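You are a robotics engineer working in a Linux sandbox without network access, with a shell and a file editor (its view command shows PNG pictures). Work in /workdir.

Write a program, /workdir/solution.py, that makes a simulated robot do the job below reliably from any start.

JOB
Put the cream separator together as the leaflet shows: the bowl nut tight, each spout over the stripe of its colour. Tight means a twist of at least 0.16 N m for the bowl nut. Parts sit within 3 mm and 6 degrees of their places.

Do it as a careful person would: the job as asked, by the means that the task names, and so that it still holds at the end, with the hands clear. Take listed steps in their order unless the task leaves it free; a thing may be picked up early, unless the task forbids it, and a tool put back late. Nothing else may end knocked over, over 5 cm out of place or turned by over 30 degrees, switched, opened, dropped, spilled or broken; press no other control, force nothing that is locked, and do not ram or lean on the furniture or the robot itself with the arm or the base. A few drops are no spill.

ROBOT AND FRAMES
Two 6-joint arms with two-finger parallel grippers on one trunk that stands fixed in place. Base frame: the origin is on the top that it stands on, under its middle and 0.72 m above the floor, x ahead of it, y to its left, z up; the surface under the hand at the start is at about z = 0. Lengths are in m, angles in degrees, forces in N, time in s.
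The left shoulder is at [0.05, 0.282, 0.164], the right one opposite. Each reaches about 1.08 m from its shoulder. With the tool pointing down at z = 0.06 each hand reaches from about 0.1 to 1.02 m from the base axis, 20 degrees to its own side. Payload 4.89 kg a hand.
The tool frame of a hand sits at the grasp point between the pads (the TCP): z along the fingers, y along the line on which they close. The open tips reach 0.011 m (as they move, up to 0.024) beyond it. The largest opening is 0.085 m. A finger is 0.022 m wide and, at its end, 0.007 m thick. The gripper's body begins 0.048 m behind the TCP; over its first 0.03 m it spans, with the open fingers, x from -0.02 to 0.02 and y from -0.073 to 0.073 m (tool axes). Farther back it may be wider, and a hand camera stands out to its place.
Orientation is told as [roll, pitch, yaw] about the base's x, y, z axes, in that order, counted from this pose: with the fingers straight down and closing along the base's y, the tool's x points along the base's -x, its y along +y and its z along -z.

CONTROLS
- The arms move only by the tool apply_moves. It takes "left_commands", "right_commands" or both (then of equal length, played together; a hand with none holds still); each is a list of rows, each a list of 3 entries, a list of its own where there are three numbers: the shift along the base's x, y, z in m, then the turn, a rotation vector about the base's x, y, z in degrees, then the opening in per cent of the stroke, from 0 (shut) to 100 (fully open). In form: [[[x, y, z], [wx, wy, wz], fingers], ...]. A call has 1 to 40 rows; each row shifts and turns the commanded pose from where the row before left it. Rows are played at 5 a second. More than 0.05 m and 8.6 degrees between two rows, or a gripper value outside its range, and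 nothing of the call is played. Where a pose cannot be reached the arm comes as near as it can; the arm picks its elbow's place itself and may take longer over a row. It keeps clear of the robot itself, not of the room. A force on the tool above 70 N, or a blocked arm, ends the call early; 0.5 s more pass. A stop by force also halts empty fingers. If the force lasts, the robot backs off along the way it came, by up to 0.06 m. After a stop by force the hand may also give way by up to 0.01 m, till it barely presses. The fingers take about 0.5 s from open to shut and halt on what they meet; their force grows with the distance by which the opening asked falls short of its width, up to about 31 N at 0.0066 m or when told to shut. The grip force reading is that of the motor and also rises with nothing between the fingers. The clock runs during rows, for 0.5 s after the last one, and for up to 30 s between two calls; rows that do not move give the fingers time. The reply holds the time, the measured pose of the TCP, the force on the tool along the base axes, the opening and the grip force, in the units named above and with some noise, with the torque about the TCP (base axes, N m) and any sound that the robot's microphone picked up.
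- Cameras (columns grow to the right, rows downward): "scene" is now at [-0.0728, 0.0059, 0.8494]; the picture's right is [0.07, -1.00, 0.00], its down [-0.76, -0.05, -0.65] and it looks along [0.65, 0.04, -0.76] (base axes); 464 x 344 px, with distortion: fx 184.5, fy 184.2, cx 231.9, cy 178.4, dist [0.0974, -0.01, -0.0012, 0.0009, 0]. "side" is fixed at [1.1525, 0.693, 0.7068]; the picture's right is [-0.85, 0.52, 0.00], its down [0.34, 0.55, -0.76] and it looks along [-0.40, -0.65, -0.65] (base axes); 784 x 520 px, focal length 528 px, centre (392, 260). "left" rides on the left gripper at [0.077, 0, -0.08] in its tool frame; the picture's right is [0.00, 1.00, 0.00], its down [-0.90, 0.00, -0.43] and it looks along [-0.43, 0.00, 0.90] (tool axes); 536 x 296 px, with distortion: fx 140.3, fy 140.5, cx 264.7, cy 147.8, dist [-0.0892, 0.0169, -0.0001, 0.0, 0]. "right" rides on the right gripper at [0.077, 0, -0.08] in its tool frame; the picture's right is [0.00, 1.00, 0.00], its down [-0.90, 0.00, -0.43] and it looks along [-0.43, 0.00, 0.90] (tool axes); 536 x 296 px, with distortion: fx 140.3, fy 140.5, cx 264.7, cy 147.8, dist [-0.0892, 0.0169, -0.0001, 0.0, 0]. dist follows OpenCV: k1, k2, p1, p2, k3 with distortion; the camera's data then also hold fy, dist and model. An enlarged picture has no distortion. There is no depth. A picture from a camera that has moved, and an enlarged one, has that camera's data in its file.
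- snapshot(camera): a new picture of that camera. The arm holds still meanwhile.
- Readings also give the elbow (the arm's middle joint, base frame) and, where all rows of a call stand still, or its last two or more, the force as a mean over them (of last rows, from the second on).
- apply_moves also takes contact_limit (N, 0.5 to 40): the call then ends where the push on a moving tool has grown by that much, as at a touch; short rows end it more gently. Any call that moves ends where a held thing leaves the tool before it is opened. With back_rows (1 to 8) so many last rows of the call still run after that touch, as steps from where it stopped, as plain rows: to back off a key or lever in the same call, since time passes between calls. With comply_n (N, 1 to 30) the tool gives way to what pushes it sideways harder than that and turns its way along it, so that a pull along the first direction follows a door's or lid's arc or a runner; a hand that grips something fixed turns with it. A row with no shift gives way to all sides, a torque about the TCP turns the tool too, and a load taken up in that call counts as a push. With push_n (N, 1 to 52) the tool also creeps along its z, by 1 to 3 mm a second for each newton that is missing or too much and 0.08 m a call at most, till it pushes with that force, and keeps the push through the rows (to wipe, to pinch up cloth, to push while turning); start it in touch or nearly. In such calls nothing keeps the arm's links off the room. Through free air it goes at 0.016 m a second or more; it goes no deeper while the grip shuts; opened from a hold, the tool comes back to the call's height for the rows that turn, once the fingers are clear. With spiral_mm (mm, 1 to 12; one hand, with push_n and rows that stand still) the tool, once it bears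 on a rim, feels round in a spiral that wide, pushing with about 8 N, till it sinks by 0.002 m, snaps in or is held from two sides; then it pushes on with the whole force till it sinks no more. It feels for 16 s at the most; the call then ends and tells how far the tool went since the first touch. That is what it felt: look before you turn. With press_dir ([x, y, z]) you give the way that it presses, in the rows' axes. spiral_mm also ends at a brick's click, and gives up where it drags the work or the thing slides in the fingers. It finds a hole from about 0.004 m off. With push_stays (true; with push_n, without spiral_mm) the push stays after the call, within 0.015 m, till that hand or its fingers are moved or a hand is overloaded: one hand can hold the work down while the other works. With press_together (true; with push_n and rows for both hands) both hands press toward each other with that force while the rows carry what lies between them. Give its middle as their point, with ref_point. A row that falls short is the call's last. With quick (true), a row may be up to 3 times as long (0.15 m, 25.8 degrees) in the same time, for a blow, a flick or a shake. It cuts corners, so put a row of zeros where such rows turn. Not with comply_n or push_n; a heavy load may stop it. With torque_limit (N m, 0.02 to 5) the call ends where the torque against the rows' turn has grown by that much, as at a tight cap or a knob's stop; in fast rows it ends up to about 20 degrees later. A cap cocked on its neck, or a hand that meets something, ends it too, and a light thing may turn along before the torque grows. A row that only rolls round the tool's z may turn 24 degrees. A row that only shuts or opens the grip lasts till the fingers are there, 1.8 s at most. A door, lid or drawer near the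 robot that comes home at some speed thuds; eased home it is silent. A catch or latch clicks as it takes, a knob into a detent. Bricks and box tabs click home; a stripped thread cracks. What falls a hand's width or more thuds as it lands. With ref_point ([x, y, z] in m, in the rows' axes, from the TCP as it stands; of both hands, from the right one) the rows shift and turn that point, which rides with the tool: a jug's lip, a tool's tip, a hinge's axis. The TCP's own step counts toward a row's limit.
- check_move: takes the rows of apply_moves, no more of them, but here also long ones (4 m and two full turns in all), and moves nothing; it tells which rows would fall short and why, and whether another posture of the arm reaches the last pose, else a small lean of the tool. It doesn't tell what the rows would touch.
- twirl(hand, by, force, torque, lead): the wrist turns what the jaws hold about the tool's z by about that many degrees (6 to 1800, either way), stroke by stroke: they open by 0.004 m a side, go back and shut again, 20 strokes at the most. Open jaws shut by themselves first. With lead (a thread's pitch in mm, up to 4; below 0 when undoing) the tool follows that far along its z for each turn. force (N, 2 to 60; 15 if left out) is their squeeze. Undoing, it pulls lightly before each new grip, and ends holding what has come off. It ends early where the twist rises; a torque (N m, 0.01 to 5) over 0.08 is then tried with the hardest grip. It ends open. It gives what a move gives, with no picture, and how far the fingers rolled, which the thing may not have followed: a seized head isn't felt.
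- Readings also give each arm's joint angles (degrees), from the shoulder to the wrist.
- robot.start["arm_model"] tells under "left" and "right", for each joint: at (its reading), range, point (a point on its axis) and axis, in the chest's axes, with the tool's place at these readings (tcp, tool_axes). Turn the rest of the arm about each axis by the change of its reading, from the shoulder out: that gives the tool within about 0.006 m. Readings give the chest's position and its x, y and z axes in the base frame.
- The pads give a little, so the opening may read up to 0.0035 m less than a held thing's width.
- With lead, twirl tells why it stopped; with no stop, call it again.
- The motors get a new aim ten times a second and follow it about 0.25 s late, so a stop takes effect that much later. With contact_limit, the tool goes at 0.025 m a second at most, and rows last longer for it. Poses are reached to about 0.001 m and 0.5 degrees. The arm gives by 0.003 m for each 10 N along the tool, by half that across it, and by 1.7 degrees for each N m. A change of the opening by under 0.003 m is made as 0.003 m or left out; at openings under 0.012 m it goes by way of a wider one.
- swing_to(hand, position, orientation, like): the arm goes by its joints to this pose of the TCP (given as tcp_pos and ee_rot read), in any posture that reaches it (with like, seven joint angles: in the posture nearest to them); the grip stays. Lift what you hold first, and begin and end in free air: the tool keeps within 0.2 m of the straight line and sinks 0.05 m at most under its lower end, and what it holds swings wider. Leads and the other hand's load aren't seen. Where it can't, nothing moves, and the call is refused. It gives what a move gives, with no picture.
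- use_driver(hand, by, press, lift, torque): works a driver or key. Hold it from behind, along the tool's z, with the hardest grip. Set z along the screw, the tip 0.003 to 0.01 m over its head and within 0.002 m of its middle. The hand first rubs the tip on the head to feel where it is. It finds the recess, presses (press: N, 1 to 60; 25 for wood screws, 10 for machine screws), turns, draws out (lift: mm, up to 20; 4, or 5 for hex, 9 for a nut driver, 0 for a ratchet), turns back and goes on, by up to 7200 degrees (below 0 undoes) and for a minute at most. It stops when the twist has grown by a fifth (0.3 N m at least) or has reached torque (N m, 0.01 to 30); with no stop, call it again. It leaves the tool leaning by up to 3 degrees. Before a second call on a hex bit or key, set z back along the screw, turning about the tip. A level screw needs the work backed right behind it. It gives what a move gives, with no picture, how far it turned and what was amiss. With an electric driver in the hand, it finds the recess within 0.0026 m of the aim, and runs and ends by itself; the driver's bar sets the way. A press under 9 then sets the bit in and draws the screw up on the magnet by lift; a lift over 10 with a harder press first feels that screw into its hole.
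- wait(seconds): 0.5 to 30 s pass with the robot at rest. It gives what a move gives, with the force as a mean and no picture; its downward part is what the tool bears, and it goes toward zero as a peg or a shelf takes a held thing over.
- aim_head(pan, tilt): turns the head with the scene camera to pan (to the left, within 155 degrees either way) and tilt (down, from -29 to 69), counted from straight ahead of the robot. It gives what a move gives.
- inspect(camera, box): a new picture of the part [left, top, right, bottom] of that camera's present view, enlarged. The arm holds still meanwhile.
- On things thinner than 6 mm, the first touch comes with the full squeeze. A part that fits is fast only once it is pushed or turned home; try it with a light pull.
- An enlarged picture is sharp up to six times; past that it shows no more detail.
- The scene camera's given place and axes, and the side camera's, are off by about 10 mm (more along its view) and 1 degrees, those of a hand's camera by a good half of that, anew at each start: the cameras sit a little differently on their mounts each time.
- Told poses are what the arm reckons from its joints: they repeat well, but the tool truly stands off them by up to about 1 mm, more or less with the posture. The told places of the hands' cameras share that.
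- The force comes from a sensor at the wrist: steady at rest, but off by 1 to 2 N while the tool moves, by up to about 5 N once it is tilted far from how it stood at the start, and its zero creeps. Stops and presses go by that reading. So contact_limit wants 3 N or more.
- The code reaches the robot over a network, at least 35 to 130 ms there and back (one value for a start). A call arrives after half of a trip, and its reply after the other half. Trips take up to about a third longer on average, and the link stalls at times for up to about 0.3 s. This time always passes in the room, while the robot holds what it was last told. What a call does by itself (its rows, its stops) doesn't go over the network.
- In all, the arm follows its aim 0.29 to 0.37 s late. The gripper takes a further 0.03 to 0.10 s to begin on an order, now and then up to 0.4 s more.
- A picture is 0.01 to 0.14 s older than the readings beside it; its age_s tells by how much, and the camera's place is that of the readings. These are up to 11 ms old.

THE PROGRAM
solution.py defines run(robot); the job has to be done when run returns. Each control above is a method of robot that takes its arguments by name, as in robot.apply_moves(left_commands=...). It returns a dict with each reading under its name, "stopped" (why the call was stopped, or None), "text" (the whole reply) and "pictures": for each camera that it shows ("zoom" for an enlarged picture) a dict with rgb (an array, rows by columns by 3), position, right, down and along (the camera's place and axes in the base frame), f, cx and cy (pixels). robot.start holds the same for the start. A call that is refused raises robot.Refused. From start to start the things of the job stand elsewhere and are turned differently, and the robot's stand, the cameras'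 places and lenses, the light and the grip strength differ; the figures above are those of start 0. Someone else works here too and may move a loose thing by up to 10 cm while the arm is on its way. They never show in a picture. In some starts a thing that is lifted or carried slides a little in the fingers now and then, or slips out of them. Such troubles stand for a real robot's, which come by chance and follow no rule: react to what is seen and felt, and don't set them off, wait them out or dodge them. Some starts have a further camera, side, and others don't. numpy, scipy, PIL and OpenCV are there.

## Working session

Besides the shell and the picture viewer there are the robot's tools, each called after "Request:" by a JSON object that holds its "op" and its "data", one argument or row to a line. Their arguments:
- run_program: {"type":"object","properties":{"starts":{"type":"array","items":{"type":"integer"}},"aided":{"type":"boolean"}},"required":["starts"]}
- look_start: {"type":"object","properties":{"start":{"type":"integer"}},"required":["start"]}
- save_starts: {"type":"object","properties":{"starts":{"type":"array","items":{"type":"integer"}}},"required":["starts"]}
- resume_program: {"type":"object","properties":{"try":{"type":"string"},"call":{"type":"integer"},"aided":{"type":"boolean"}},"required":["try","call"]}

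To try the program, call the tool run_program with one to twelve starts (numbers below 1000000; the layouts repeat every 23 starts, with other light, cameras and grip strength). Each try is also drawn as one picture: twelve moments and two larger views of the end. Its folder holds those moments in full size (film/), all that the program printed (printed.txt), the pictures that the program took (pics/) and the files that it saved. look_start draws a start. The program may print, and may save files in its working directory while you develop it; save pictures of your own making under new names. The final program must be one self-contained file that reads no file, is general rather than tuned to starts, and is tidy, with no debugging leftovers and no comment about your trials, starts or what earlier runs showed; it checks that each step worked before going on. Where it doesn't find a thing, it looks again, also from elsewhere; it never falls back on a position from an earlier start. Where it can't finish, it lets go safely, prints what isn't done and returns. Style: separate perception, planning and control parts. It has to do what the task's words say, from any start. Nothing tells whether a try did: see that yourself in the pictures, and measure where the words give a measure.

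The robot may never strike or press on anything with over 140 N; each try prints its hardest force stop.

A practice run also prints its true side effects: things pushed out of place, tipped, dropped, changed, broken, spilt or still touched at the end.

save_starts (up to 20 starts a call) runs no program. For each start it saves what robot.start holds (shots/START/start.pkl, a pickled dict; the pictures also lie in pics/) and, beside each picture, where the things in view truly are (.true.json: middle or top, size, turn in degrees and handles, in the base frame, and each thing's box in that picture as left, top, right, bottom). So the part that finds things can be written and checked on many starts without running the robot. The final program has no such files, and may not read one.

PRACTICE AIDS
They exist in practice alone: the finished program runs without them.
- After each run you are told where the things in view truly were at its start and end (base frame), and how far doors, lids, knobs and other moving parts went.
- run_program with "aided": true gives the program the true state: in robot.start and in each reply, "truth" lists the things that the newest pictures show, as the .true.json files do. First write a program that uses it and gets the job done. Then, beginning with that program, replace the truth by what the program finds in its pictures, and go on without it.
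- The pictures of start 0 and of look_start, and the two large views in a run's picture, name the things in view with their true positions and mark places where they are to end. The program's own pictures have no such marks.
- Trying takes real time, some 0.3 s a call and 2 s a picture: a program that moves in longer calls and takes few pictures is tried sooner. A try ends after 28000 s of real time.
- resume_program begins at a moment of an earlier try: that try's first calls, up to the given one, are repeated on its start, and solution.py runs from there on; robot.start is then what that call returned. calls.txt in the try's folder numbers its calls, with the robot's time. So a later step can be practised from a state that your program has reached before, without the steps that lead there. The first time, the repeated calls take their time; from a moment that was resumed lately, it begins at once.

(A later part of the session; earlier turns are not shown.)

```bash
cd /workdir && cat src/00_head.py src/10_geometry.py src/20_parts.py
```

```text
"""Puts a cream separator together with a two-armed robot."""

import heapq
from dataclasses import dataclass, field
from functools import cached_property, lru_cache
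from itertools import product

import cv2
import numpy as np
from scipy.spatial.transform import Rotation
# --------------------------------------------------------------------------- geometry

MM = 0.001
UP = np.array([0.0, 0.0, 1.0])


def unit(v):
    return v / np.linalg.norm(v, axis=-1, keepdims=True)


def turn(axis, degrees):
    return Rotation.from_euler(axis, degrees, degrees=True).as_matrix()


def spin(vector):
    """The rotation matrix of a rotation vector in radians."""
    return Rotation.from_rotvec(vector).as_matrix()


def between(a, b):
    """The shortest rotation that takes direction a to direction b."""
    return Rotation.align_vectors([b], [a])[0].as_matrix()


def angle(a, b):
    return float(np.degrees(np.arccos(np.clip(unit(a) @ unit(b), -1, 1))))


def wrap(degrees):
    return (degrees + 180) % 360 - 180


def heading(v):
    return float(np.degrees(np.arctan2(v[1], v[0])))


def level(degrees):
    """The level unit vector with that heading."""
    return np.array([np.cos(np.radians(degrees)), np.sin(np.radians(degrees)), 0.0])


def gap(a, b):
    """The distance between two points as seen from above."""
    return float(np.hypot(a[0] - b[0], a[1] - b[1]))


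class Pose:
    """A place p and the axes R (as columns) of a frame."""

    def __init__(self, p=(0, 0, 0), R=None):
        self.p = np.array(p, float)
        self.R = np.eye(3) if R is None else np.array(R, float)

    def __mul__(self, other):
        return Pose(self.p + self.R @ other.p, self.R @ other.R)

    def inverse(self):
        return Pose(-self.R.T @ self.p, self.R.T)

    def out(self, points):
        return np.asarray(points) @ self.R.T + self.p

    def into(self, points):
        return (np.asarray(points) - self.p) @ self.R

    def shifted(self, shift):
        return Pose(self.p + shift, self.R)

    def raised(self, height):
        return self.shifted(UP * height)

    @property
    def axis(self):
        return self.R[:, 2]

    @property
    def tilt(self):
        return angle(self.axis, UP)

    @property
    def yaw(self):
        return heading(self.R[:, 0])


class Lathe:
    """A turned solid. Its outline is (radius, height) in mm, counter-clockwise; a third entry 0
    marks a corner that shows only as an outline."""

    def __init__(self, outline):
        self.corners = np.array([c[:2] for c in outline], float) * MM
        self.sharp = np.array([len(c) == 2 and c[0] > 0 for c in outline])
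        self.sides = np.roll(self.corners, -1, axis=0) - self.corners
        self.normals = unit(self.sides)[:, ::-1] * [1, -1]
        self.real = self.corners[:, 0] + np.roll(self.corners[:, 0], -1) > 0

    @staticmethod
    def _round(rz, phi):
        rz = np.broadcast_to(rz, (len(phi), 2))
        return np.column_stack([rz[:, 0] * np.cos(phi), rz[:, 0] * np.sin(phi), rz[:, 1]])

    def edges(self, eye, spacing):
        """Points on the rims and on the outline as seen from eye, with tangents and normals."""
        found = []
        for k in np.flatnonzero(self.corners[:, 0] > 0):
            count = max(10, int(2 * np.pi * self.corners[k, 0] / spacing))
            phi = (np.arange(count) + 0.37 * k) * 2 * np.pi / count
            if not self.sharp[k]:
                rays = eye - self._round(self.corners[k], phi)
                phi = phi[np.prod([(self._round(self.normals[j], phi) * rays).sum(1) for j in (k - 1, k)], axis=0) < 0]
            found.append((self._round(self.corners[k], phi), self._round((1, 0), phi + np.pi / 2),
                          self._round(unit(self.normals[k] + self.normals[k - 1]), phi)))
        for k in np.flatnonzero(self.real):
            corner, side, normal = self.corners[k], self.sides[k], self.normals[k]
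            count = int(np.linalg.norm(side) / spacing)
            reach = normal[0] * np.hypot(eye[0], eye[1])
            need = normal[0] * corner[0] - normal[1] * (eye[2] - corner[1])
            if count and abs(need) < abs(reach):
                along = corner + side * (np.arange(count)[:, None] + 0.5) / count
                for sign in (-1, 1):
                    phi = np.full(count, np.arctan2(eye[1], eye[0]) + sign * np.arccos(need / reach))
                    found.append((self._round(along, phi), self._round(unit(side), phi), self._round(normal, phi)))
        return [np.vstack(column) for column in zip(*found)]

    def surface(self, spacing):
        """Points spread evenly over the surface, with their normals."""
        found = []
        for k in np.flatnonzero(self.real):
            rows = max(1, round(np.linalg.norm(self.sides[k]) / spacing))
            for row in range(rows):
                rz = self.corners[k] + self.sides[k] * (row + 0.5) / rows
                count = max(4, int(2 * np.pi * rz[0] / spacing))
                phi = (np.arange(count) + 0.37 * row) * 2 * np.pi / count
                found.append((self._round(rz, phi), self._round(self.normals[k], phi)))
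        return [np.vstack(column) for column in zip(*found)]

    def hides(self, points, eye):
        """Whether the solid lies between each point and the eye."""
        ray = eye - points
        (r0, z0), (dr, dz) = self.corners[self.real].T, self.sides[self.real].T
        dz = np.where(np.abs(dz) < 1e-6, 1e-6, dz)
        share0, share1 = (points[:, 2:] - z0) / dz, ray[:, 2:] / dz
        wide0, wide1 = r0 + dr * share0, dr * share1
        a = (ray[:, :2] ** 2).sum(1, keepdims=True) - wide1 ** 2
        b = (ray[:, :2] * points[:, :2]).sum(1, keepdims=True) - wide0 * wide1
        c = (points[:, :2] ** 2).sum(1, keepdims=True) - wide0 ** 2
        hidden = np.zeros(len(points), bool)
        with np.errstate(invalid="ignore", divide="ignore"):
            root = np.sqrt(b * b - a * c)
            for t in ((-b - root) / a, (-b + root) / a):
                share = share0 + t * share1
                hidden |= ((t > 0) & (t < 1) & (share >= 0) & (share <= 1)).any(1)
        return hidden

    def distance(self, points):
        """How far the points lie outside the solid; below 0 within it."""
        rz = np.column_stack([np.hypot(points[:, 0], points[:, 1]), points[:, 2]])[:, None] - self.corners
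        share = np.clip((rz * self.sides).sum(2) / (self.sides ** 2).sum(1), 0, 1)
        far = np.linalg.norm(rz - share[..., None] * self.sides, axis=2)[:, self.real].min(1)
        dr, dz = self.sides.T
        crossed = ((rz[..., 1] > 0) != (rz[..., 1] > dz)) & ((rz[..., 0] * dz - rz[..., 1] * dr) * dz < 0)
        return np.where(crossed.sum(1) % 2, -far, far)


class Block:
    """A box between two corners, given in m."""

    def __init__(self, low, high):
        self.low, self.high = np.array(low, float), np.array(high, float)

    def _grid(self, spacing):
        """Points all over the box, and for each the faces that it lies on (-1, 0 or 1 along each axis)."""
        counts = np.ceil((self.high - self.low) / spacing).astype(int)
        index = np.indices(counts + 1).reshape(3, -1).T
        return self.low + (self.high - self.low) * index / counts, (index == counts) * 1.0 - (index == 0)

    def edges(self, eye, spacing):
        points, faces = self._grid(spacing)
        on = np.abs(faces).sum(1) == 2
        return points[on], 1 - np.abs(faces[on]), unit(faces[on])

    def surface(self, spacing):
        points, faces = self._grid(spacing)
        on = faces.any(1)
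        return points[on], unit(faces[on])

    def hides(self, points, eye):
        ray = eye - points
        t = (np.array([self.low, self.high])[:, None] - points) / np.where(ray == 0, 1e-9, ray)
        enter, leave = t.min(0).max(1), t.max(0).min(1)
        return (enter < leave) & (leave > 0) & (enter < 1)

    def distance(self, points):
        beyond = np.maximum(self.low - points, points - self.high)
        return np.linalg.norm(np.maximum(beyond, 0), axis=1) + np.minimum(beyond.max(1), 0)


class Shape:
    """A rigid body made of solids, each given alone or as (solid, its pose in the body)."""

    def __init__(self, *pieces, spacing=0.004):
        self.pieces = [piece if isinstance(piece, tuple) else (piece, Pose()) for piece in pieces]
        skins = [(place, *solid.surface(spacing)) for solid, place in self.pieces]
        self.skin = np.vstack([place.out(points) for place, points, _ in skins])
        self.normals = np.vstack([normals @ place.R.T for place, _, normals in skins])
        self.bounds = Block(self.skin.min(0) - spacing / 2, self.skin.max(0) + spacing / 2)
        self.middle = (self.bounds.low + self.bounds.high) / 2
        self.radius = np.linalg.norm(self.skin - self.middle, axis=1).max() + spacing

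    def distance(self, points):
        return np.min([solid.distance(place.into(points)) for solid, place in self.pieces], axis=0)
# --------------------------------------------------------------------------- models: the gripper and the parts

STROKE = 0.0853


def finger_reach(width):
    """How far the finger tips stand out beyond the TCP at an opening."""
    return float(min(0.0241, np.sqrt(0.05715 ** 2 - (width / 2 - 0.0052) ** 2) - 0.0321))


def finger_blocks(width, grown=0.0):
    """Boxes in the tool frame that cover the fingers and the palm; the two pads come first."""
    tip, half = finger_reach(width), width / 2
    one = [((-0.011, half, tip - 0.038), (0.011, half + 0.0075, tip)),
           ((-0.009, half + 0.002, tip - 0.04), (0.009, half + 0.014, tip - 0.013)),
           ((-0.02, half, tip - 0.055), (0.02, half + 0.033, tip - 0.037)),
           ((-0.02, min(half, 0.014), -0.095), (0.02, min(half + 0.055, 0.074), tip - 0.052))]
    boxes = [box for lo, hi in one for box in ((lo, hi), ((lo[0], -hi[1], lo[2]), (hi[0], -lo[1], hi[2])))]
    boxes.append(((-0.022, -0.045, -0.08), (0.022, 0.045, -0.048)))
    return [Block(np.array(lo) - grown, np.array(hi) + grown) for lo, hi in boxes]


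HOUSING = [Block((-0.034, -0.034, -0.125), (0.034, 0.034, -0.082)),
           Block((0.064, -0.018, -0.12), (0.102, 0.018, -0.078)),
           Block((0.034, -0.01, -0.132), (0.07, 0.01, -0.105)),
           Block((-0.058, -0.022, -0.125), (-0.034, 0.022, -0.073))]


def spout(height):
    """The outlet tube of a spout; it points along the part's x."""
    return Lathe([(0, 0), (9.4, 0, 0), (9.4, 70), (6.4, 70), (6.4, 60, 0), (0, 60)]), Pose(
        (0.0475, 0, height * MM), turn("y", 90))


def post(radius, height):
    return Lathe([(0, 0), (radius, 0), (radius, height), (0, height)])


BASE = Shape(Lathe([(0, 0), (70, 0), (70, 10), (62.3, 13.8, 0), (62, 58, 0), (57.5, 66.5, 0), (54, 70.2),
                    (44.4, 70.2, 0), (44.4, 73, 0), (42, 76.3), (4.5, 76.3, 0), (4.5, 85.7, 0), (2.5, 89.7, 0),
                    (0, 90.5)]))
FOOT = Shape(Lathe([(0, 0), (15, 0, 0), (15, 10, 0), (36, 11), (36, 15.6), (29, 15.6, 0), (29, 17.7), (27, 19.7),
                    (5.8, 19.7, 0), (5.8, 80.7), (6, 93, 0), (5, 96), (0, 96)]))
RING = Shape(Lathe([(30, 0), (35.5, 0), (35.5, 4.8), (30, 4.8)]), spacing=0.003)
DISTRIBUTOR = Shape(Lathe([(6.5, 0, 0), (26, 0), (26, 2), (16.3, 15), (11, 15, 0), (11, 52, 0), (9, 58), (6.5, 58)]))
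DISC = Shape(Lathe([(11.6, 16.5), (11.6, 14.5, 0), (26, 0, 0), (29, 0), (29, 2), (16.5, 16.5)]))
TOP_CONE = Shape(Lathe([(26, 0, 0), (29, 0), (29, 2), (16.5, 16.5), (14.8, 16.5, 0), (14.8, 27), (11.6, 27),
                        (11.6, 14.5, 0)]))
HOOD = Shape(Lathe([(33, 0, 0), (35.5, 0), (35.5, 34.5), (19.5, 51.5), (19.5, 62.7), (18.5, 63.7), (6.8, 63.7),
                    (6.8, 60, 0), (17, 60, 0), (17, 50, 0), (33, 33, 0)]))
NUT = Shape(Lathe([(6.3, 0), (14.7, 0), (14.7, 13.2), (6.3, 13.2)]), spacing=0.003)
MILK_SPOUT = Shape(Lathe([(44.7, 0, 0), (48.6, 0), (48.6, 86.3), (44.7, 86.3), (44.7, 64, 0), (40, 64, 0), (24.3, 83),
                          (24.3, 80, 0), (40, 61, 0), (44.7, 61, 0)]), spout(73))
CREAM_SPOUT = Shape(Lathe([(44, 0, 0), (44, 6.4, 0), (48.6, 6.4), (48.6, 34), (44.9, 34), (44.9, 10, 0), (38, 10, 0),
                           (20, 21), (20, 18, 0), (38, 7, 0), (41, 7, 0), (41, 0, 0)]), spout(20))
CHAMBER = Shape(Lathe([(0, 0), (44, 0, 0), (44, 6.6, 0), (48.5, 6.6), (48.5, 44.6), (44.8, 44.6), (44.8, 10.6), (0, 10.6)]))
FLOAT = Shape(Lathe([(0, 0), (39, 0), (39, 10.7), (8, 13.4), (8, 26.5), (5.9, 28.4), (0, 28.4)]))
TANK = Shape(Lathe([(0, 0), (44, 0, 0), (44, 7, 0), (52, 7, 0), (75, 25, 0), (88, 45, 0), (92.1, 80.5), (88.8, 80.5),
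                    (85, 47, 0), (72, 27, 0), (48.5, 10.3), (11.8, 10.3, 0), (11.8, 32.5), (8, 32.5), (5.6, 28, 0),
                    (5.6, 10.2, 0), (0, 10.2)]), spacing=0.005)
STOPPER = Shape(Lathe([(0, 0), (3, 0), (5, 5, 0), (5, 60, 0), (6.5, 60), (11, 65, 0), (11, 80, 0), (8, 83), (0, 83)]),
                spacing=0.003)
HOLDER = Shape(Lathe([(5.9, 0, 0), (24, 0), (24, 28.2), (5.9, 28.2)]))
PEG = Shape(post(13, 28))
RAILS = Shape(Block((-0.04, -0.024, 0), (0.04, -0.016, 0.012)), Block((-0.04, 0.016, 0), (0.04, 0.024, 0.012)))
LEAFLET = Shape(Block((-0.003, -0.211, 0), (0, 0.211, 0.3)), spacing=0.012)
DASHER = Shape(Lathe([(0, 125), (24.5, 125, 0), (24.5, 137, 0), (24.5, 140), (15, 140, 0), (15, 158.5), (3.5, 158.5),
                      (3.5, 140, 0), (0, 140)]))
```

```bash
cd /workdir && cat src/30_vision.py src/35_fit.py
```

```text
# --------------------------------------------------------------------------- perception: pictures and fits

def sample(image, uv):
    """The image's values at the pixels uv (any leading shape)."""
    flat = uv.reshape(-1, 2).astype(np.float32)
    count, columns = len(flat), 4096
    if count > columns:
        flat = np.pad(flat, ((0, -count % columns), (0, 0))).reshape(-1, columns, 2)
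    else:
        flat = np.pad(flat, ((0, 1), (0, 0)))[None]
    values = cv2.remap(image, flat, None, cv2.INTER_LINEAR, borderMode=cv2.BORDER_CONSTANT)
    return values.reshape(-1, *image.shape[2:])[:count].reshape(uv.shape[:-1] + image.shape[2:])


class View:
    """An undistorted picture with its camera, and the hand that carries the camera."""

    def __init__(self, picture, mount=None, tool=None, width=0.085):
        self.rgb = np.asarray(picture["rgb"])[..., :3].astype(np.float32)
        axes = np.column_stack([picture["right"], picture["down"], picture["along"]])
        self.told = Pose(picture["position"], Rotation.from_matrix(axes).as_matrix())
        self.f, self.centre = picture["f"], np.array([picture["cx"], picture["cy"]]) - 0.5
        self.size = np.array(self.rgb.shape[1::-1])
        self.camera = self.told * (mount or Pose())
        self.tool, self.width = tool, width
        self._slopes, self._fields = None, {}

    def project(self, points):
        q = self.camera.into(points)
        return q[..., :2] / np.maximum(q[..., 2:], 1e-3) * self.f + self.centre

    def pixel_size(self, point):
        return max(self.camera.into(point)[2], 0.02) / self.f

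    def frames(self, points, margin):
        """Whether the points lie in the picture, by a margin in pixels."""
        uv = self.project(points)
        return ((uv >= margin) & (uv < self.size - margin)).all(-1) & (self.camera.into(points)[..., 2] > 0.02)

    def shows(self, points):
        """Whether the points lie in the picture and are not behind the fingers."""
        shown = self.frames(points, 3)
        if self.tool is not None and shown.any():
            column, row = self.project(points[shown]).astype(int).T
            eye, inside = self.tool.into(self.camera.p), self.tool.into(points[shown])
            doubtful = np.flatnonzero(self.finger_mask[row, column])
            hidden = np.zeros(len(inside), bool)
            for block in finger_blocks(self.width, 0.0015) if len(doubtful) else ():
                hidden[doubtful] |= block.hides(inside[doubtful], eye)
            shown[shown] = ~hidden
        return shown

    @cached_property
    def finger_mask(self):
        mask = np.zeros(self.rgb.shape[:2], np.uint8)
        for block in finger_blocks(self.width, 0.0015):
            outline = np.clip(self.project(self.tool.out(block.surface(1.0)[0])), -1e4, 1e4)
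            cv2.fillConvexPoly(mask, cv2.convexHull(outline.astype(np.int32)), 1)
        return mask > 0

    @property
    def slopes(self):
        """Slopes of brightness and of two colour differences, along columns and along rows."""
        if self._slopes is None:
            log = np.log(self.rgb + 12)
            grey = cv2.GaussianBlur(log.mean(2), (0, 0), 0.8)
            hues = cv2.GaussianBlur(np.diff(log, axis=2), (0, 0), 1.1) * 1.5
            planes = np.dstack([grey, hues])
            self._slopes = [cv2.Scharr(planes, cv2.CV_32F, *way, scale=1 / 32) for way in ((1, 0), (0, 1))]
            strength = np.sqrt(sum((s ** 2).sum(2) for s in self._slopes))
            self.noise = max(0.004, float(np.percentile(strength[::3, ::3], 35)))
        return self._slopes

    def field(self, blur):
        """How clearly an edge runs through each pixel, as cosine and sine of twice its normal's angle."""
        blur = max(0.5, round(blur * 2) / 2)
        if blur not in self._fields:
            gx, gy = self.slopes
            xx, yy, xy = (gx * gx).sum(2), (gy * gy).sum(2), (gx * gy).sum(2)
            raw = np.dstack([xx - yy, 2 * xy]) / (xx + yy + (4 * self.noise) ** 2)[..., None]
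            self._fields[blur] = cv2.GaussianBlur(raw, (0, 0), blur)
        return self._fields[blur]

    def normals(self, points, tangents):
        along = unit(self.project(points + tangents * 1e-4) - self.project(points) + 1e-12)
        return along[:, ::-1] * [1, -1]

    def visible(self, points, normals, solids):
        """Whether the points can be seen past the solids, given as (shape, pose)."""
        seen = self.shows(points)
        lifted = points + normals * 0.00008
        for shape, pose in solids:
            for solid, place in shape.pieces:
                if seen.any():
                    frame = pose * place
                    seen[seen] = ~solid.hides(frame.into(lifted[seen]), frame.into(self.camera.p))
        return seen

    def edges(self, shape, pose, spacing, others=()):
        """The points and tangents of the edges of a shape that this picture should show."""
        found = []
        for solid, place in shape.pieces:
            frame = pose * place
            points, tangents, normals = solid.edges(frame.into(self.camera.p), spacing)
            found.append((frame.out(points), tangents @ frame.R.T, normals @ frame.R.T))
        points, tangents, normals = (np.vstack(column) for column in zip(*found))
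        seen = self.visible(points, normals, [(shape, pose), *others])
        return points[seen], tangents[seen]

    def colours(self, shape, pose, others=()):
        """The colours of the picture where it should show the shape's surface."""
        points, normals = pose.out(shape.skin), shape.normals @ pose.R.T
        facing = (unit(self.camera.p - points) * normals).sum(1) > 0.3
        points, normals = points[facing], normals[facing]
        return sample(self.rgb, self.project(points[self.visible(points, normals, [(shape, pose), *others])]))

    def agreement(self, points, tangents, blur, shifts=np.zeros((1, 3))):
        """For each shift and each edge point, how clearly the picture has that edge there (-1 to 1)."""
        n = self.normals(points, tangents)
        doubled = np.column_stack([n[:, 0] ** 2 - n[:, 1] ** 2, 2 * n[:, 0] * n[:, 1]]).astype(np.float32)
        q = self.camera.into(points).astype(np.float32)[None] + (shifts @ self.camera.R).astype(np.float32)[:, None]
        uv = q[..., :2] * (self.f / np.maximum(q[..., 2:], 1e-3)) + self.centre.astype(np.float32)
        return np.einsum("knc,nc->kn", sample(self.field(blur), uv), doubled)

    def offsets(self, points, tangents, span):
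        """For each edge point the distance in pixels to the picture's edge within span, how sure that
        is, and the change of that distance with the point's place."""
        uv, n = self.project(points), self.normals(points, tangents)
        steps = np.arange(-span, span + 0.01, 0.5)
        line = uv[:, None] + steps[:, None] * n[:, None]
        strip = line[:, :, None] + np.array([-1.5, 0, 1.5])[:, None] * (n[:, ::-1] * [1, -1])[:, None, None]
        gx, gy = (sample(s, strip).mean(2) for s in self.slopes)
        nx, ny = n[:, 0, None, None], n[:, 1, None, None]
        across = np.linalg.norm(gx * nx + gy * ny, axis=2)
        aslant = np.linalg.norm(gx * ny - gy * nx, axis=2)[:, 1:-1]
        left, middle, right = across[:, :-2], across[:, 1:-1], across[:, 2:]
        sure = middle ** 2 / (middle ** 2 + (3 * self.noise) ** 2)
        sure *= (middle >= left) & (middle > right) & (aslant < 0.6 * middle)
        best = np.argmax(sure * middle ** 0.25 * np.exp(-(steps[1:-1] / span) ** 2), axis=1)
        left, middle, right, sure = (a[np.arange(len(best)), best] for a in (left, middle, right, sure))
        offset = steps[1:-1][best] + 0.25 * (left - right) / np.minimum(left - 2 * middle + right, -1e-9)
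        q = self.camera.into(points)
        slope = np.column_stack([n, -(n * q[:, :2]).sum(1) / q[:, 2]]) * self.f / q[:, 2:]
        return np.where(sure > 0, offset, 0), sure, slope @ self.camera.R.T


@dataclass
class Fit:
    """Where a shape lies, and the share of its edges that the pictures confirm."""
    pose: Pose
    support: float
    count: int


def spread(shift, tilt=0.0, yaw=0.0):
    """How far a pose may be off: along three axes in mm, then about them in degrees."""
    return np.concatenate([np.broadcast_to(shift, 3) * MM, np.radians([*np.broadcast_to(tilt, 2), yaw])]) + 1e-7


def edge_terms(view, shape, pose, frame, span, others=()):
    """The normal equations of the small shift and turn, in a frame, that bring the shape's edges onto
    those of the picture; then how many edge points were found, and how many were looked for."""
    spacing = max(3 * view.pixel_size(pose.out(shape.middle)), shape.radius / 22)
    points, tangents = view.edges(shape, pose, spacing, others)
    if len(points) < 6:
        return np.zeros((6, 6)), np.zeros(6), 0.0, 0
    offsets, sure, slopes = view.offsets(points, tangents, span + 0.5)
    weights = sure * np.clip(1 - (offsets / span) ** 2, 0, 1) ** 2
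    rows = np.hstack([slopes @ frame.R, np.cross(points - frame.p, slopes) @ frame.R])
    return (rows.T * weights) @ rows, rows.T @ (weights * offsets), weights.sum(), len(points)


def fit(views, shape, pose, leeway, others=(), frame=None, spans=(4, 3, 2, 2)):
    """Moves a shape onto the edges of the pictures. Its leeway counts in the frame, if one is given."""
    frame, moved = frame or Pose(pose.p), np.zeros(6)
    for span in spans:
        terms = [edge_terms(view, shape, pose, frame, span, others) for view in views]
        matrix, pull, found, count = (sum(column) for column in zip(*terms))
        trust = 4 * min(1.0, 60 / max(found, 1.0))
        step = np.linalg.solve(trust * matrix + np.diag(leeway ** -2), trust * pull - moved / leeway ** 2)
        moved += step
        pose = frame * Pose(step[:3], spin(step[3:])) * frame.inverse() * pose
    return Fit(pose, found / (count + 4), count)


def scan(views, shape, pose, shifts, step, others=()):
    """How well the pictures agree with the shape at each shift of its pose."""
    total, count = np.zeros(len(shifts)), 12
    for view in views:
        size = view.pixel_size(pose.out(shape.middle))
        points, tangents = view.edges(shape, pose, max(4 * size, shape.radius / 5), others)
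        if len(points):
            total += view.agreement(points, tangents, 0.45 * step / size, shifts).sum(1)
            count += len(points)
    return total / count


def lattice(spans, step):
    """Shifts on a grid, within so much to either side along the three axes."""
    return np.array(list(product(*(np.arange(-int(span / step), int(span / step) + 1) * step for span in spans))))


def locate(views, shape, pose, spans, leeway, others=(), frame=None):
    """Fits a shape that lies within some span of a pose, along each of the base's axes."""
    step = max(max(spans) / 9, 1.5 * min(view.pixel_size(pose.p) for view in views))
    shifts = lattice(spans, step)
    shift = shifts[scan(views, shape, pose, shifts, step, others).argmax()]
    if step > 3 * min(view.pixel_size(pose.p) for view in views):
        shifts = shift + lattice(np.minimum(spans, step), step / 3)
        shift = shifts[scan(views, shape, pose, shifts, step / 3, others).argmax()]
    return fit(views, shape, pose.shifted(shift), leeway, others, frame and frame.shifted(shift))


def sweep(views, shape, rests, region, wanted):
    """The likeliest poses of a shape that lies in a region (a block) in one of the poses of rest."""
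    step = float(np.clip(shape.radius / 14, 0.002, 0.004))
    shifts, cell = lattice((10 * step, 10 * step, 0), step * 0.999), 21 * step
    peaks = []
    for x, y in product(*(np.arange(region.low[k] + cell / 2, region.high[k] + cell / 2, cell) for k in (0, 1))):
        near = [view for view in views if view.frames((x, y, rests[0].p[2]), -15)]
        for rest in rests if near else ():
            pose = rest.shifted((x, y, 0))
            scores = scan(near, shape, pose, shifts, step)
            peaks.append((scores.max(), pose.shifted(shifts[scores.argmax()])))
    best = []
    for _, pose in sorted(peaks, key=lambda peak: -peak[0]):
        if len(best) < wanted and all(gap(pose.p, p.p) > 0.012 or np.trace(pose.R.T @ p.R) < 2 for p in best):
            best.append(pose)
    return best


def calibrate(views, shape, pose, mount):
    """The camera's true seat on its hand and the shape's pose, from views of it from several sides.
    Last comes the share of the edges that they confirm."""
    leeway = np.concatenate([spread((30, 30, 0.05)), spread(8, 0.8, 0.8)])
    own, moved = [], np.zeros(12)
    for view in views:
        view.camera = view.told * mount
        own.append(locate([view], shape, pose, (0.03, 0.03, 0.012), spread(20)).pose)
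    for span in (2, 4, 3, 2, 2, 1.5):
        matrix, pull, support = np.diag(leeway ** -2), -moved / leeway ** 2, []
        for view, seen in zip(views, own):
            terms = edge_terms(view, shape, seen, Pose(seen.p), span)
            R, lever = view.camera.R, np.cross(np.eye(3), seen.p - view.camera.p)
            rows = np.hstack([np.eye(6), -np.block([[R, -lever @ R], [np.zeros((3, 3)), R]])])
            trust = 4 * min(1.0, 60 / max(terms[2], 1.0))
            matrix += trust * rows.T @ terms[0] @ rows
            pull += trust * rows.T @ (terms[1] + terms[0][:, :3] @ (seen.p - pose.p))
            support.append(terms[2] / (terms[3] + 4))
        step = np.linalg.solve(matrix, pull)
        moved += step
        pose, mount = pose.shifted(step[:3]), mount * Pose(step[6:9], spin(step[9:]))
        own = [pose] * len(views)
        for view in views:
            view.camera = view.told * mount
    return mount, pose, min(support)
```

```bash
cd /workdir && cat src/50_arm.py src/55_room.py src/70_hand.py; cat dev/load.py dev/off.py dev/exp.py
```

```text
# --------------------------------------------------------------------------- planning: the arms

DOWN = np.diag([-1.0, 1.0, -1.0])


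def tool_axes(yaw, pitch=0.0, roll=0.0):
    """The axes of a tool that points down. A pitch above 0 leans the fingers away from the camera."""
    return turn("z", yaw) @ spin(np.radians([roll, -pitch, 0])) @ DOWN


def tool_angles(R):
    """The yaw, pitch and roll that tool_axes takes to these axes."""
    _, _, z, w = Rotation.from_matrix(R @ DOWN).as_quat()
    yaw = wrap(2 * np.degrees(np.arctan2(z, w)))
    lean = Rotation.from_matrix(turn("z", -yaw) @ R @ DOWN).as_rotvec(degrees=True)
    return np.array([yaw, -lean[1], lean[0]])


class Arm:
    """The kinematics of one arm with its elbow up, measured off the robot's own model."""

    def __init__(self, model, chest):
        point, axis = np.array(model["point"]) + chest, np.array(model["axis"])
        self.root, side = point[0], axis[1]
        centre = point[5] + axis[5] * ((point[6] - point[5]) @ axis[5])
        flat = point - np.outer((point - self.root) @ side, side)
        self.upper, self.fore = np.linalg.norm(flat[3] - flat[1]), np.linalg.norm(flat[4] - flat[3])
        self.upper_offset, self.fore_offset, self.offset = (np.array([point[1], point[3], centre]) - self.root) @ side
        self.wrist = np.linalg.norm(centre - point[5])
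        self.hand = np.linalg.norm(np.array(model["tcp"]) + chest - centre)
        self.roll_range = model["range"][6][1]

    def bearing(self, tool):
        """The heading of the arm's plane with the tool at that pose."""
        centre = tool.p - tool.axis * self.hand - self.root
        return heading(centre) - np.degrees(np.arcsin(np.clip(self.offset / np.hypot(*centre[:2]), -1, 1)))

    def posture(self, tool):
        """The links as (one end, other end, radius), the wrist's roll and the reach that is left."""
        bearing = self.bearing(tool)
        out, side = level(bearing), level(bearing + 90)
        centre = tool.p - tool.axis * self.hand
        across = np.cross(tool.axis, side)
        forward = unit(across)
        wrist = centre - forward * self.wrist
        target = wrist - side * self.offset - self.root
        span = np.linalg.norm(target)
        spare = self.upper + self.fore - span if np.linalg.norm(across) > 0.4 and span > 0.3 else -1.0
        opening = np.arccos(np.clip((self.upper ** 2 + span ** 2 - self.fore ** 2) / (2 * self.upper * span), -1, 1))
        rise = np.arctan2(target[2], target @ out) + opening
        elbow = self.root + self.upper * (out * np.cos(rise) + UP * np.sin(rise))
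        inner = side * np.sign(self.offset)
        links = [(self.root + side * self.upper_offset, elbow + side * self.upper_offset, 0.056),
                 (elbow + side * self.upper_offset + inner * 0.02, elbow, 0.062),
                 (elbow + side * self.fore_offset, self.root + target + side * self.fore_offset, 0.045),
                 (self.root + target - inner * 0.02, wrist, 0.047),
                 (wrist - forward * 0.02, centre, 0.047),
                 (centre - tool.axis * 0.02, tool.p - tool.axis * 0.125, 0.047)]
        roll = np.degrees(np.arctan2(-tool.R[:, 1] @ forward, tool.R[:, 1] @ np.cross(forward, tool.axis)))
        return links, roll, spare

    def reaches(self, tool, spare=0.006):
        _, roll, left = self.posture(tool)
        return left > spare and abs(roll) < self.roll_range - 4

    def glide(self, a, b, shift=0.045, swing=8.0):
        """Tool poses after a up to b, turning the way round that the wrist's range allows."""
        ends = np.array([tool_angles(a.R), tool_angles(b.R)])
        for angles, tool in zip(ends, (a, b)):
            straight = self.bearing(tool) + self.posture(tool)[1]
            angles[0] = straight + wrap(angles[0] - straight)
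        turning = np.linalg.norm(ends[1] - ends[0])
        count = max(1, int(np.ceil(max(np.linalg.norm(b.p - a.p) / shift, turning / swing) - 1e-9)))
        return [Pose(a.p + (b.p - a.p) * s, tool_axes(*(ends[0] + (ends[1] - ends[0]) * s)))
                for s in np.arange(1, count + 1) / count]
# --------------------------------------------------------------------------- planning: free space

TRANSIT, CLOSE = 0.014, 0.002


@lru_cache(maxsize=None)
def gripper_points(millimetres):
    """Points on the gripper at an opening, each with the room that it needs beyond that of the pads."""
    blocks = finger_blocks(millimetres * MM) + HOUSING
    skins = [block.surface(0.005 if k < 4 else 0.009)[0] for k, block in enumerate(blocks)]
    needs = [np.full(len(skin), 0.0 if k < 4 else 0.002 if k < 9 else 0.005) for k, skin in enumerate(skins)]
    return np.vstack(skins), np.concatenate(needs)


def link_balls(links):
    """Balls, as centres and radii, that fill an arm's links."""
    chains = [np.linspace(a, b, int(np.linalg.norm(b - a) / 0.025) + 2) for a, b, _ in links]
    return np.vstack(chains), np.concatenate([np.full(len(chain), link[2]) for chain, link in zip(chains, links)])


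class Room:
    """What one arm has to keep clear of: solids as (shape, pose), the table top and the other arm."""

    def __init__(self, arm, solids, other=None):
        self.arm, self.solids = arm, solids
        self.other = other and link_balls(other)

    def _clearance(self, points, needs, enough):
        least = min(enough, (points[:, 2] - needs).min())
        low, high = points.min(0) - needs.max() - enough, points.max(0) + needs.max() + enough
        for shape, pose in self.solids:
            middle = pose.out(shape.middle)
            if (middle > low - shape.radius).all() and (middle < high + shape.radius).all():
                inside = pose.into(points)
                reach = (needs + least)[:, None]
                near = ((inside > shape.bounds.low - reach) & (inside < shape.bounds.high + reach)).all(1)
                if near.any():
                    least = min(least, (shape.distance(inside[near]) - needs[near]).min())
            if least < 0:
                break
        return least

    def clearance(self, tool, width, load=None, enough=0.02):
        """The least free space round the arm, and round the points that it carries; -1 out of reach."""
        links, roll, spare = self.arm.posture(tool)
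        if spare < 0.008 or abs(roll) > self.arm.roll_range - 4:
            return -1.0
        centres, radii = link_balls(links)
        if self.other is not None:
            apart = np.linalg.norm(centres[:, None] - self.other[0], axis=2) - radii[:, None] - self.other[1]
            enough = min(enough, apart.min())
        points, needs = gripper_points(round(width / MM))
        if load is not None:
            points, needs = np.vstack([points, load]), np.pad(needs, (0, len(load)))
        least = self._clearance(tool.out(points), needs, enough)
        return least if least < 0 else self._clearance(centres, radii + 0.004, least)

    def passable(self, a, b, width, load=None, margin=TRANSIT):
        """Whether the straight way between two poses is free; its start is taken for granted."""
        path = self.arm.glide(a, b, 0.02 if margin >= TRANSIT else 0.008, 10.0)
        return all(self.clearance(tool, width, load, margin) >= margin for tool in path[::-1][::4] + path)

    def hover(self, tool, width, load=None, least=0.025, way=UP):
        """The nearest pose on a straight way off a pose from which the hand can travel, or None."""
        for far in np.arange(0.008, 0.2, 0.008):
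            there = tool.shifted(way * far)
            if self.clearance(there, width, None, CLOSE) < CLOSE:
                return None
            if far >= least and self.clearance(there, width, load, TRANSIT) >= TRANSIT:
                return there
        return None

    def route(self, a, b, width, load=None):
        """The corners of a short free way from a to b, or None."""
        nodes = [b, a] + [end.raised(rise) for end in (a, b) for rise in (0.04, 0.09, 0.15, 0.23)]
        halfway = self.arm.glide(a, b)
        for tool, pull, height in product((a, halfway[len(halfway) // 2], b), (0.08, 0.2), (0.2, 0.3, 0.42)):
            nodes.append(Pose(tool.p * [1, 1, 0] - level(self.arm.bearing(tool)) * pull + UP * height, tool.R))
        free = [True, True] + [self.clearance(node, width, load, TRANSIT) >= TRANSIT for node in nodes[2:]]
        nodes = [node for node, ok in zip(nodes, free) if ok]
        queue, came = [(0.0, 0.0, 1, 1)], {}
        while queue:
            _, cost, k, last = heapq.heappop(queue)
            if k in came or (k != last and not self.passable(nodes[last], nodes[k], width, load)):
                continue
            came[k] = last
            if k == 0:
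                corners = []
                while k != 1:
                    corners, k = [nodes[k], *corners], came[k]
                return corners
            for j in set(range(len(nodes))) - set(came):
                further = cost + np.linalg.norm(nodes[j].p - nodes[k].p) + 0.05
                heapq.heappush(queue, (further + np.linalg.norm(nodes[j].p - b.p), further, j, k))
        return None

    def vantage(self, camera, target, distance, yaw, leans=(0, 12, 24, 36)):
        """A free pose of the open hand from which its camera looks down on the target, or None."""
        outward = level(heading(target - self.arm.root) + 90)
        for lean in leans:
            R = spin(-outward * np.radians(lean)) @ tool_axes(yaw)
            tool = Pose(target - R @ (turn("y", -15) @ UP * distance + camera.p), R)
            if self.clearance(tool, STROKE, None, TRANSIT) >= TRANSIT:
                return tool
        return None
# --------------------------------------------------------------------------- control: one hand


class Hand:
    """One arm's gripper and camera. It keeps track of the pose and the opening that were ordered."""

    def __init__(self, robot, side, readings):
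        self.robot, self.side, self.readings = robot, side, readings
        self.arm = Arm(readings["arm_model"][side], np.array(readings["chest position"]))
        self.aim, self.opening = self.pose, STROKE
        self.lens = robot.snapshot(camera=side)["pictures"][side]
        self.told_camera = self.pose.inverse() * View(self.lens).told
        self.mount = Pose()

    def reading(self, name):
        return np.array(self.readings[f"{self.side}_{name}"])

    @property
    def pose(self):
        turned = Rotation.from_euler("xyz", self.reading("ee_rot"), degrees=True).as_matrix()
        return Pose(self.reading("tcp_pos"), turned @ DOWN)

    @property
    def width(self):
        return float(self.reading("gripper_width"))

    @property
    def force(self):
        return self.reading("contact_force")

    def call(self, control, **arguments):
        reply = getattr(self.robot, control)(**arguments)
        self.readings.update(reply)
        return reply

    def play(self, path, opening=None, rest=0, **options):
        """Moves through the poses of a path, one to a row. Returns why it stopped short, or None."""
        if opening is not None:
            self.opening = min(max(opening, 0.0), STROKE)
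        poses = [self.aim, *path]
        poses += poses[-1:] * rest
        rows = [[(b.p - a.p).tolist(), Rotation.from_matrix(b.R @ a.R.T).as_rotvec(degrees=True).tolist(),
                 100 * self.opening / STROKE] for a, b in zip(poses, poses[1:])]
        for first in range(0, len(rows), 40):
            reply = self.call("apply_moves", **{f"{self.side}_commands": rows[first:first + 40]}, **options)
            if reply["stopped"] or "out of reach" in reply["text"]:
                self.aim = self.pose
                return reply["stopped"] or "out of reach"
        self.aim = self.pose if "push_n" in options or "comply_n" in options else poses[-1]
        return None

    def go(self, *goals, step=0.045, **options):
        """Moves in straight lines from goal to goal."""
        path = [self.aim]
        for goal in goals:
            path += self.arm.glide(path[-1], goal, step)
        return self.play(path[1:], **options)

    def fingers(self, opening):
        """Moves the fingers alone and returns the opening that they reach."""
        self.play([], opening, rest=1)
        return self.width

    def picture(self, points):
        """An enlarged picture of the part of the camera's view that holds the points, or None."""
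        q = (self.pose * self.told_camera * self.mount).into(points)
        q = q[q[:, 2] > 0.02]
        if not len(q):
            return None
        flat, (k1, k2) = q[:, :2] / q[:, 2:], self.lens.get("dist", (0, 0))[:2]
        square = np.minimum((flat ** 2).sum(1, keepdims=True), 5)
        uv = flat * (1 + k1 * square + k2 * square ** 2) * self.lens["f"] + [self.lens["cx"], self.lens["cy"]]
        size = np.shape(self.lens["rgb"])[1::-1]
        low, high = np.clip(uv.min(0) - 2, 0, size), np.clip(uv.max(0) + 3, 0, size)
        if (high - low).min() < 10:
            return None
        reply = self.robot.inspect(camera=self.side, box=[int(x) for x in (*low, *high)])
        return View(reply["pictures"]["zoom"], self.mount, self.pose, self.width)
import glob,pickle,sys
for _f in sorted(glob.glob('/workdir/src/*.py')): exec(compile(open(_f).read(),_f,'exec'))
"offline access to the survey data"
exec(open('/workdir/dev/load.py').read())
sys.path.insert(0,'/workdir/dev'); from mont import mont,lab
import time
A=np.array; np.set_printoptions(precision=4,suppress=True,linewidth=200)
STARTS=[2,5,8,9,11,13,14,17,18]
def load(s,run='015'):
    d=pickle.load(open(f'/workdir/runs/{run}_start{s}/log.pkl','rb'))
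    try: mm=pickle.load(open(f'/workdir/tmp/mm{s}.pkl','rb'))
    except Exception: mm=None
    for e in d['log']: e['v']=View(e['pic'],mm and Pose(**mm[e['hand']]),Pose(*e['tcp']),e['w'])
    d['views']=lambda tag,hand=None:[e['v'] for e in d['log'] if e['tag']==tag and hand in(None,e['hand'])]
    return d
def draw(v,items,t='',sc=1,gamma=.75,px=7):
    im=lab(cv2.resize(v.rgb.astype(np.uint8),None,fx=sc,fy=sc,interpolation=cv2.INTER_CUBIC),t,gamma)
    for shape,pose in items:
        P,T=v.edges(shape,pose,v.pixel_size(pose.p)*px)
        for u in (v.project(P)+.5)*sc-.5: cv2.circle(im,(int(u[0]*16),int(u[1]*16)),12,(0,255,0),-1,cv2.LINE_AA,4)
    return im
def pm(m): return np.round(m.p*1000,1),np.round(Rotation.from_matrix(m.R).as_rotvec(degrees=True),2)
"experiment harness on top of src"
exec(open('/workdir/dev/load.py').read())
import cv2
A=np.array
def drum(c,rad,hgt):
    a=np.linspace(0,2*np.pi,16); return np.vstack([np.c_[rad*np.cos(a),rad*np.sin(a),a*0+z] for z in(-hgt,hgt)])+c
class Loud:
    def __init__(s,robot): s.r=robot; s.start=robot.start; s.Refused=robot.Refused; s.seen=set(); s.truth={}; s.n=0
    def __getattr__(s,name):
        def f(**k):
            r=getattr(s.r,name)(**k); s.n+=1
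            for l in r['text'].split('\n'):
                if name not in('inspect','snapshot') and not l.startswith(('left_','right_','time','chest','head','left joints','right joints','stops so','hardest')): print('  >',l[:200].replace("the commanded pose now lies on the row's line, as far along as the tool got",''))
            for t in r.get('truth') or []: s.truth[t['name']]=t
            return r
        return f
class X:
    def __init__(s,robot,start=0):
        s.robot=Loud(robot); rd=dict(pickle.load(open(f'/workdir/shots/{start}/start.pkl','rb'))); s.sidecam=rd['pictures']['side']; rd.update(robot.wait(seconds=.5)); s.rd=rd
        s.L,s.R=Hand(s.robot,'left',rd),Hand(s.robot,'right',rd); s.log=[]
        for h in (s.L,s.R): h.opening=STROKE if h.width>.084 else (h.width if h.reading('grasp_force')<8 else 0)
        if start==0:
            m=pickle.load(open('/workdir/tmp/mm0.pkl','rb'))
            for h in (s.L,s.R): h.mount=Pose(**m[h.side])
    def show(s,h,tag=''):
        print(tag,f"t {s.rd['time']} n {s.robot.n} p",h.reading('tcp_pos'),'rot',np.round(tool_angles(h.pose.R),1),'F',h.force,'M',h.reading('moment'),'w',h.width,'gf',h.reading('grasp_force'))
    def look(s,h,c,rad,tag='',hgt=None):
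        v=h.picture(drum(A(c),rad,rad if hgt is None else hgt))
        if v is not None: s.keep(v,tag,h.side)
        return v
    def keep(s,v,tag,side):
        s.log.append(dict(tag=tag,hand=side,tcp=v.tool and (v.tool.p,v.tool.R),w=v.width,pic=dict(rgb=v.rgb.astype(np.uint8),position=v.told.p,right=v.told.R[:,0],down=v.told.R[:,1],along=v.told.R[:,2],f=v.f,cx=v.centre[0]+.5,cy=v.centre[1]+.5),
            tools={h.side:(h.pose.p,h.pose.R,h.width) for h in (s.L,s.R)}))
    def side(s,c,rad,tag=''):
        L=s.sidecam; Rc=np.column_stack([L['right'],L['down'],L['along']]); q=(A(c)-L['position'])@Rc
        uv=q[:2]/q[2]*L['f']+[L['cx'],L['cy']]; m=rad/q[2]*L['f']+10
        z=s.robot.inspect(camera='side',box=[int(max(0,uv[0]-m)),int(max(0,uv[1]-m)),int(min(784,uv[0]+m)),int(min(520,uv[1]+m))])
        s.keep(View(z['pictures']['zoom']),tag,'side')
    def tr(s,*names):
        for n in names:
            t=s.robot.truth.get(n)
            if t: print('   truth',n,t['centre'],'tilt',t['tilt'],'yaw',t['yaw'],'z',t['foot_top_z'],t['size'])
    def save(s): pickle.dump(s.log,open('log.pkl','wb'))
def gripat(c,zc,yaw,pitch,depth,off=(0,0,0),w=.03):
    "tool whose pad point `depth` behind the tips (on the tool axis) is at c+zc+off"
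    R=tool_axes(yaw,pitch); return Pose(A(c)+UP*zc+off-R[:,2]*(finger_reach(w)-depth),R)
```

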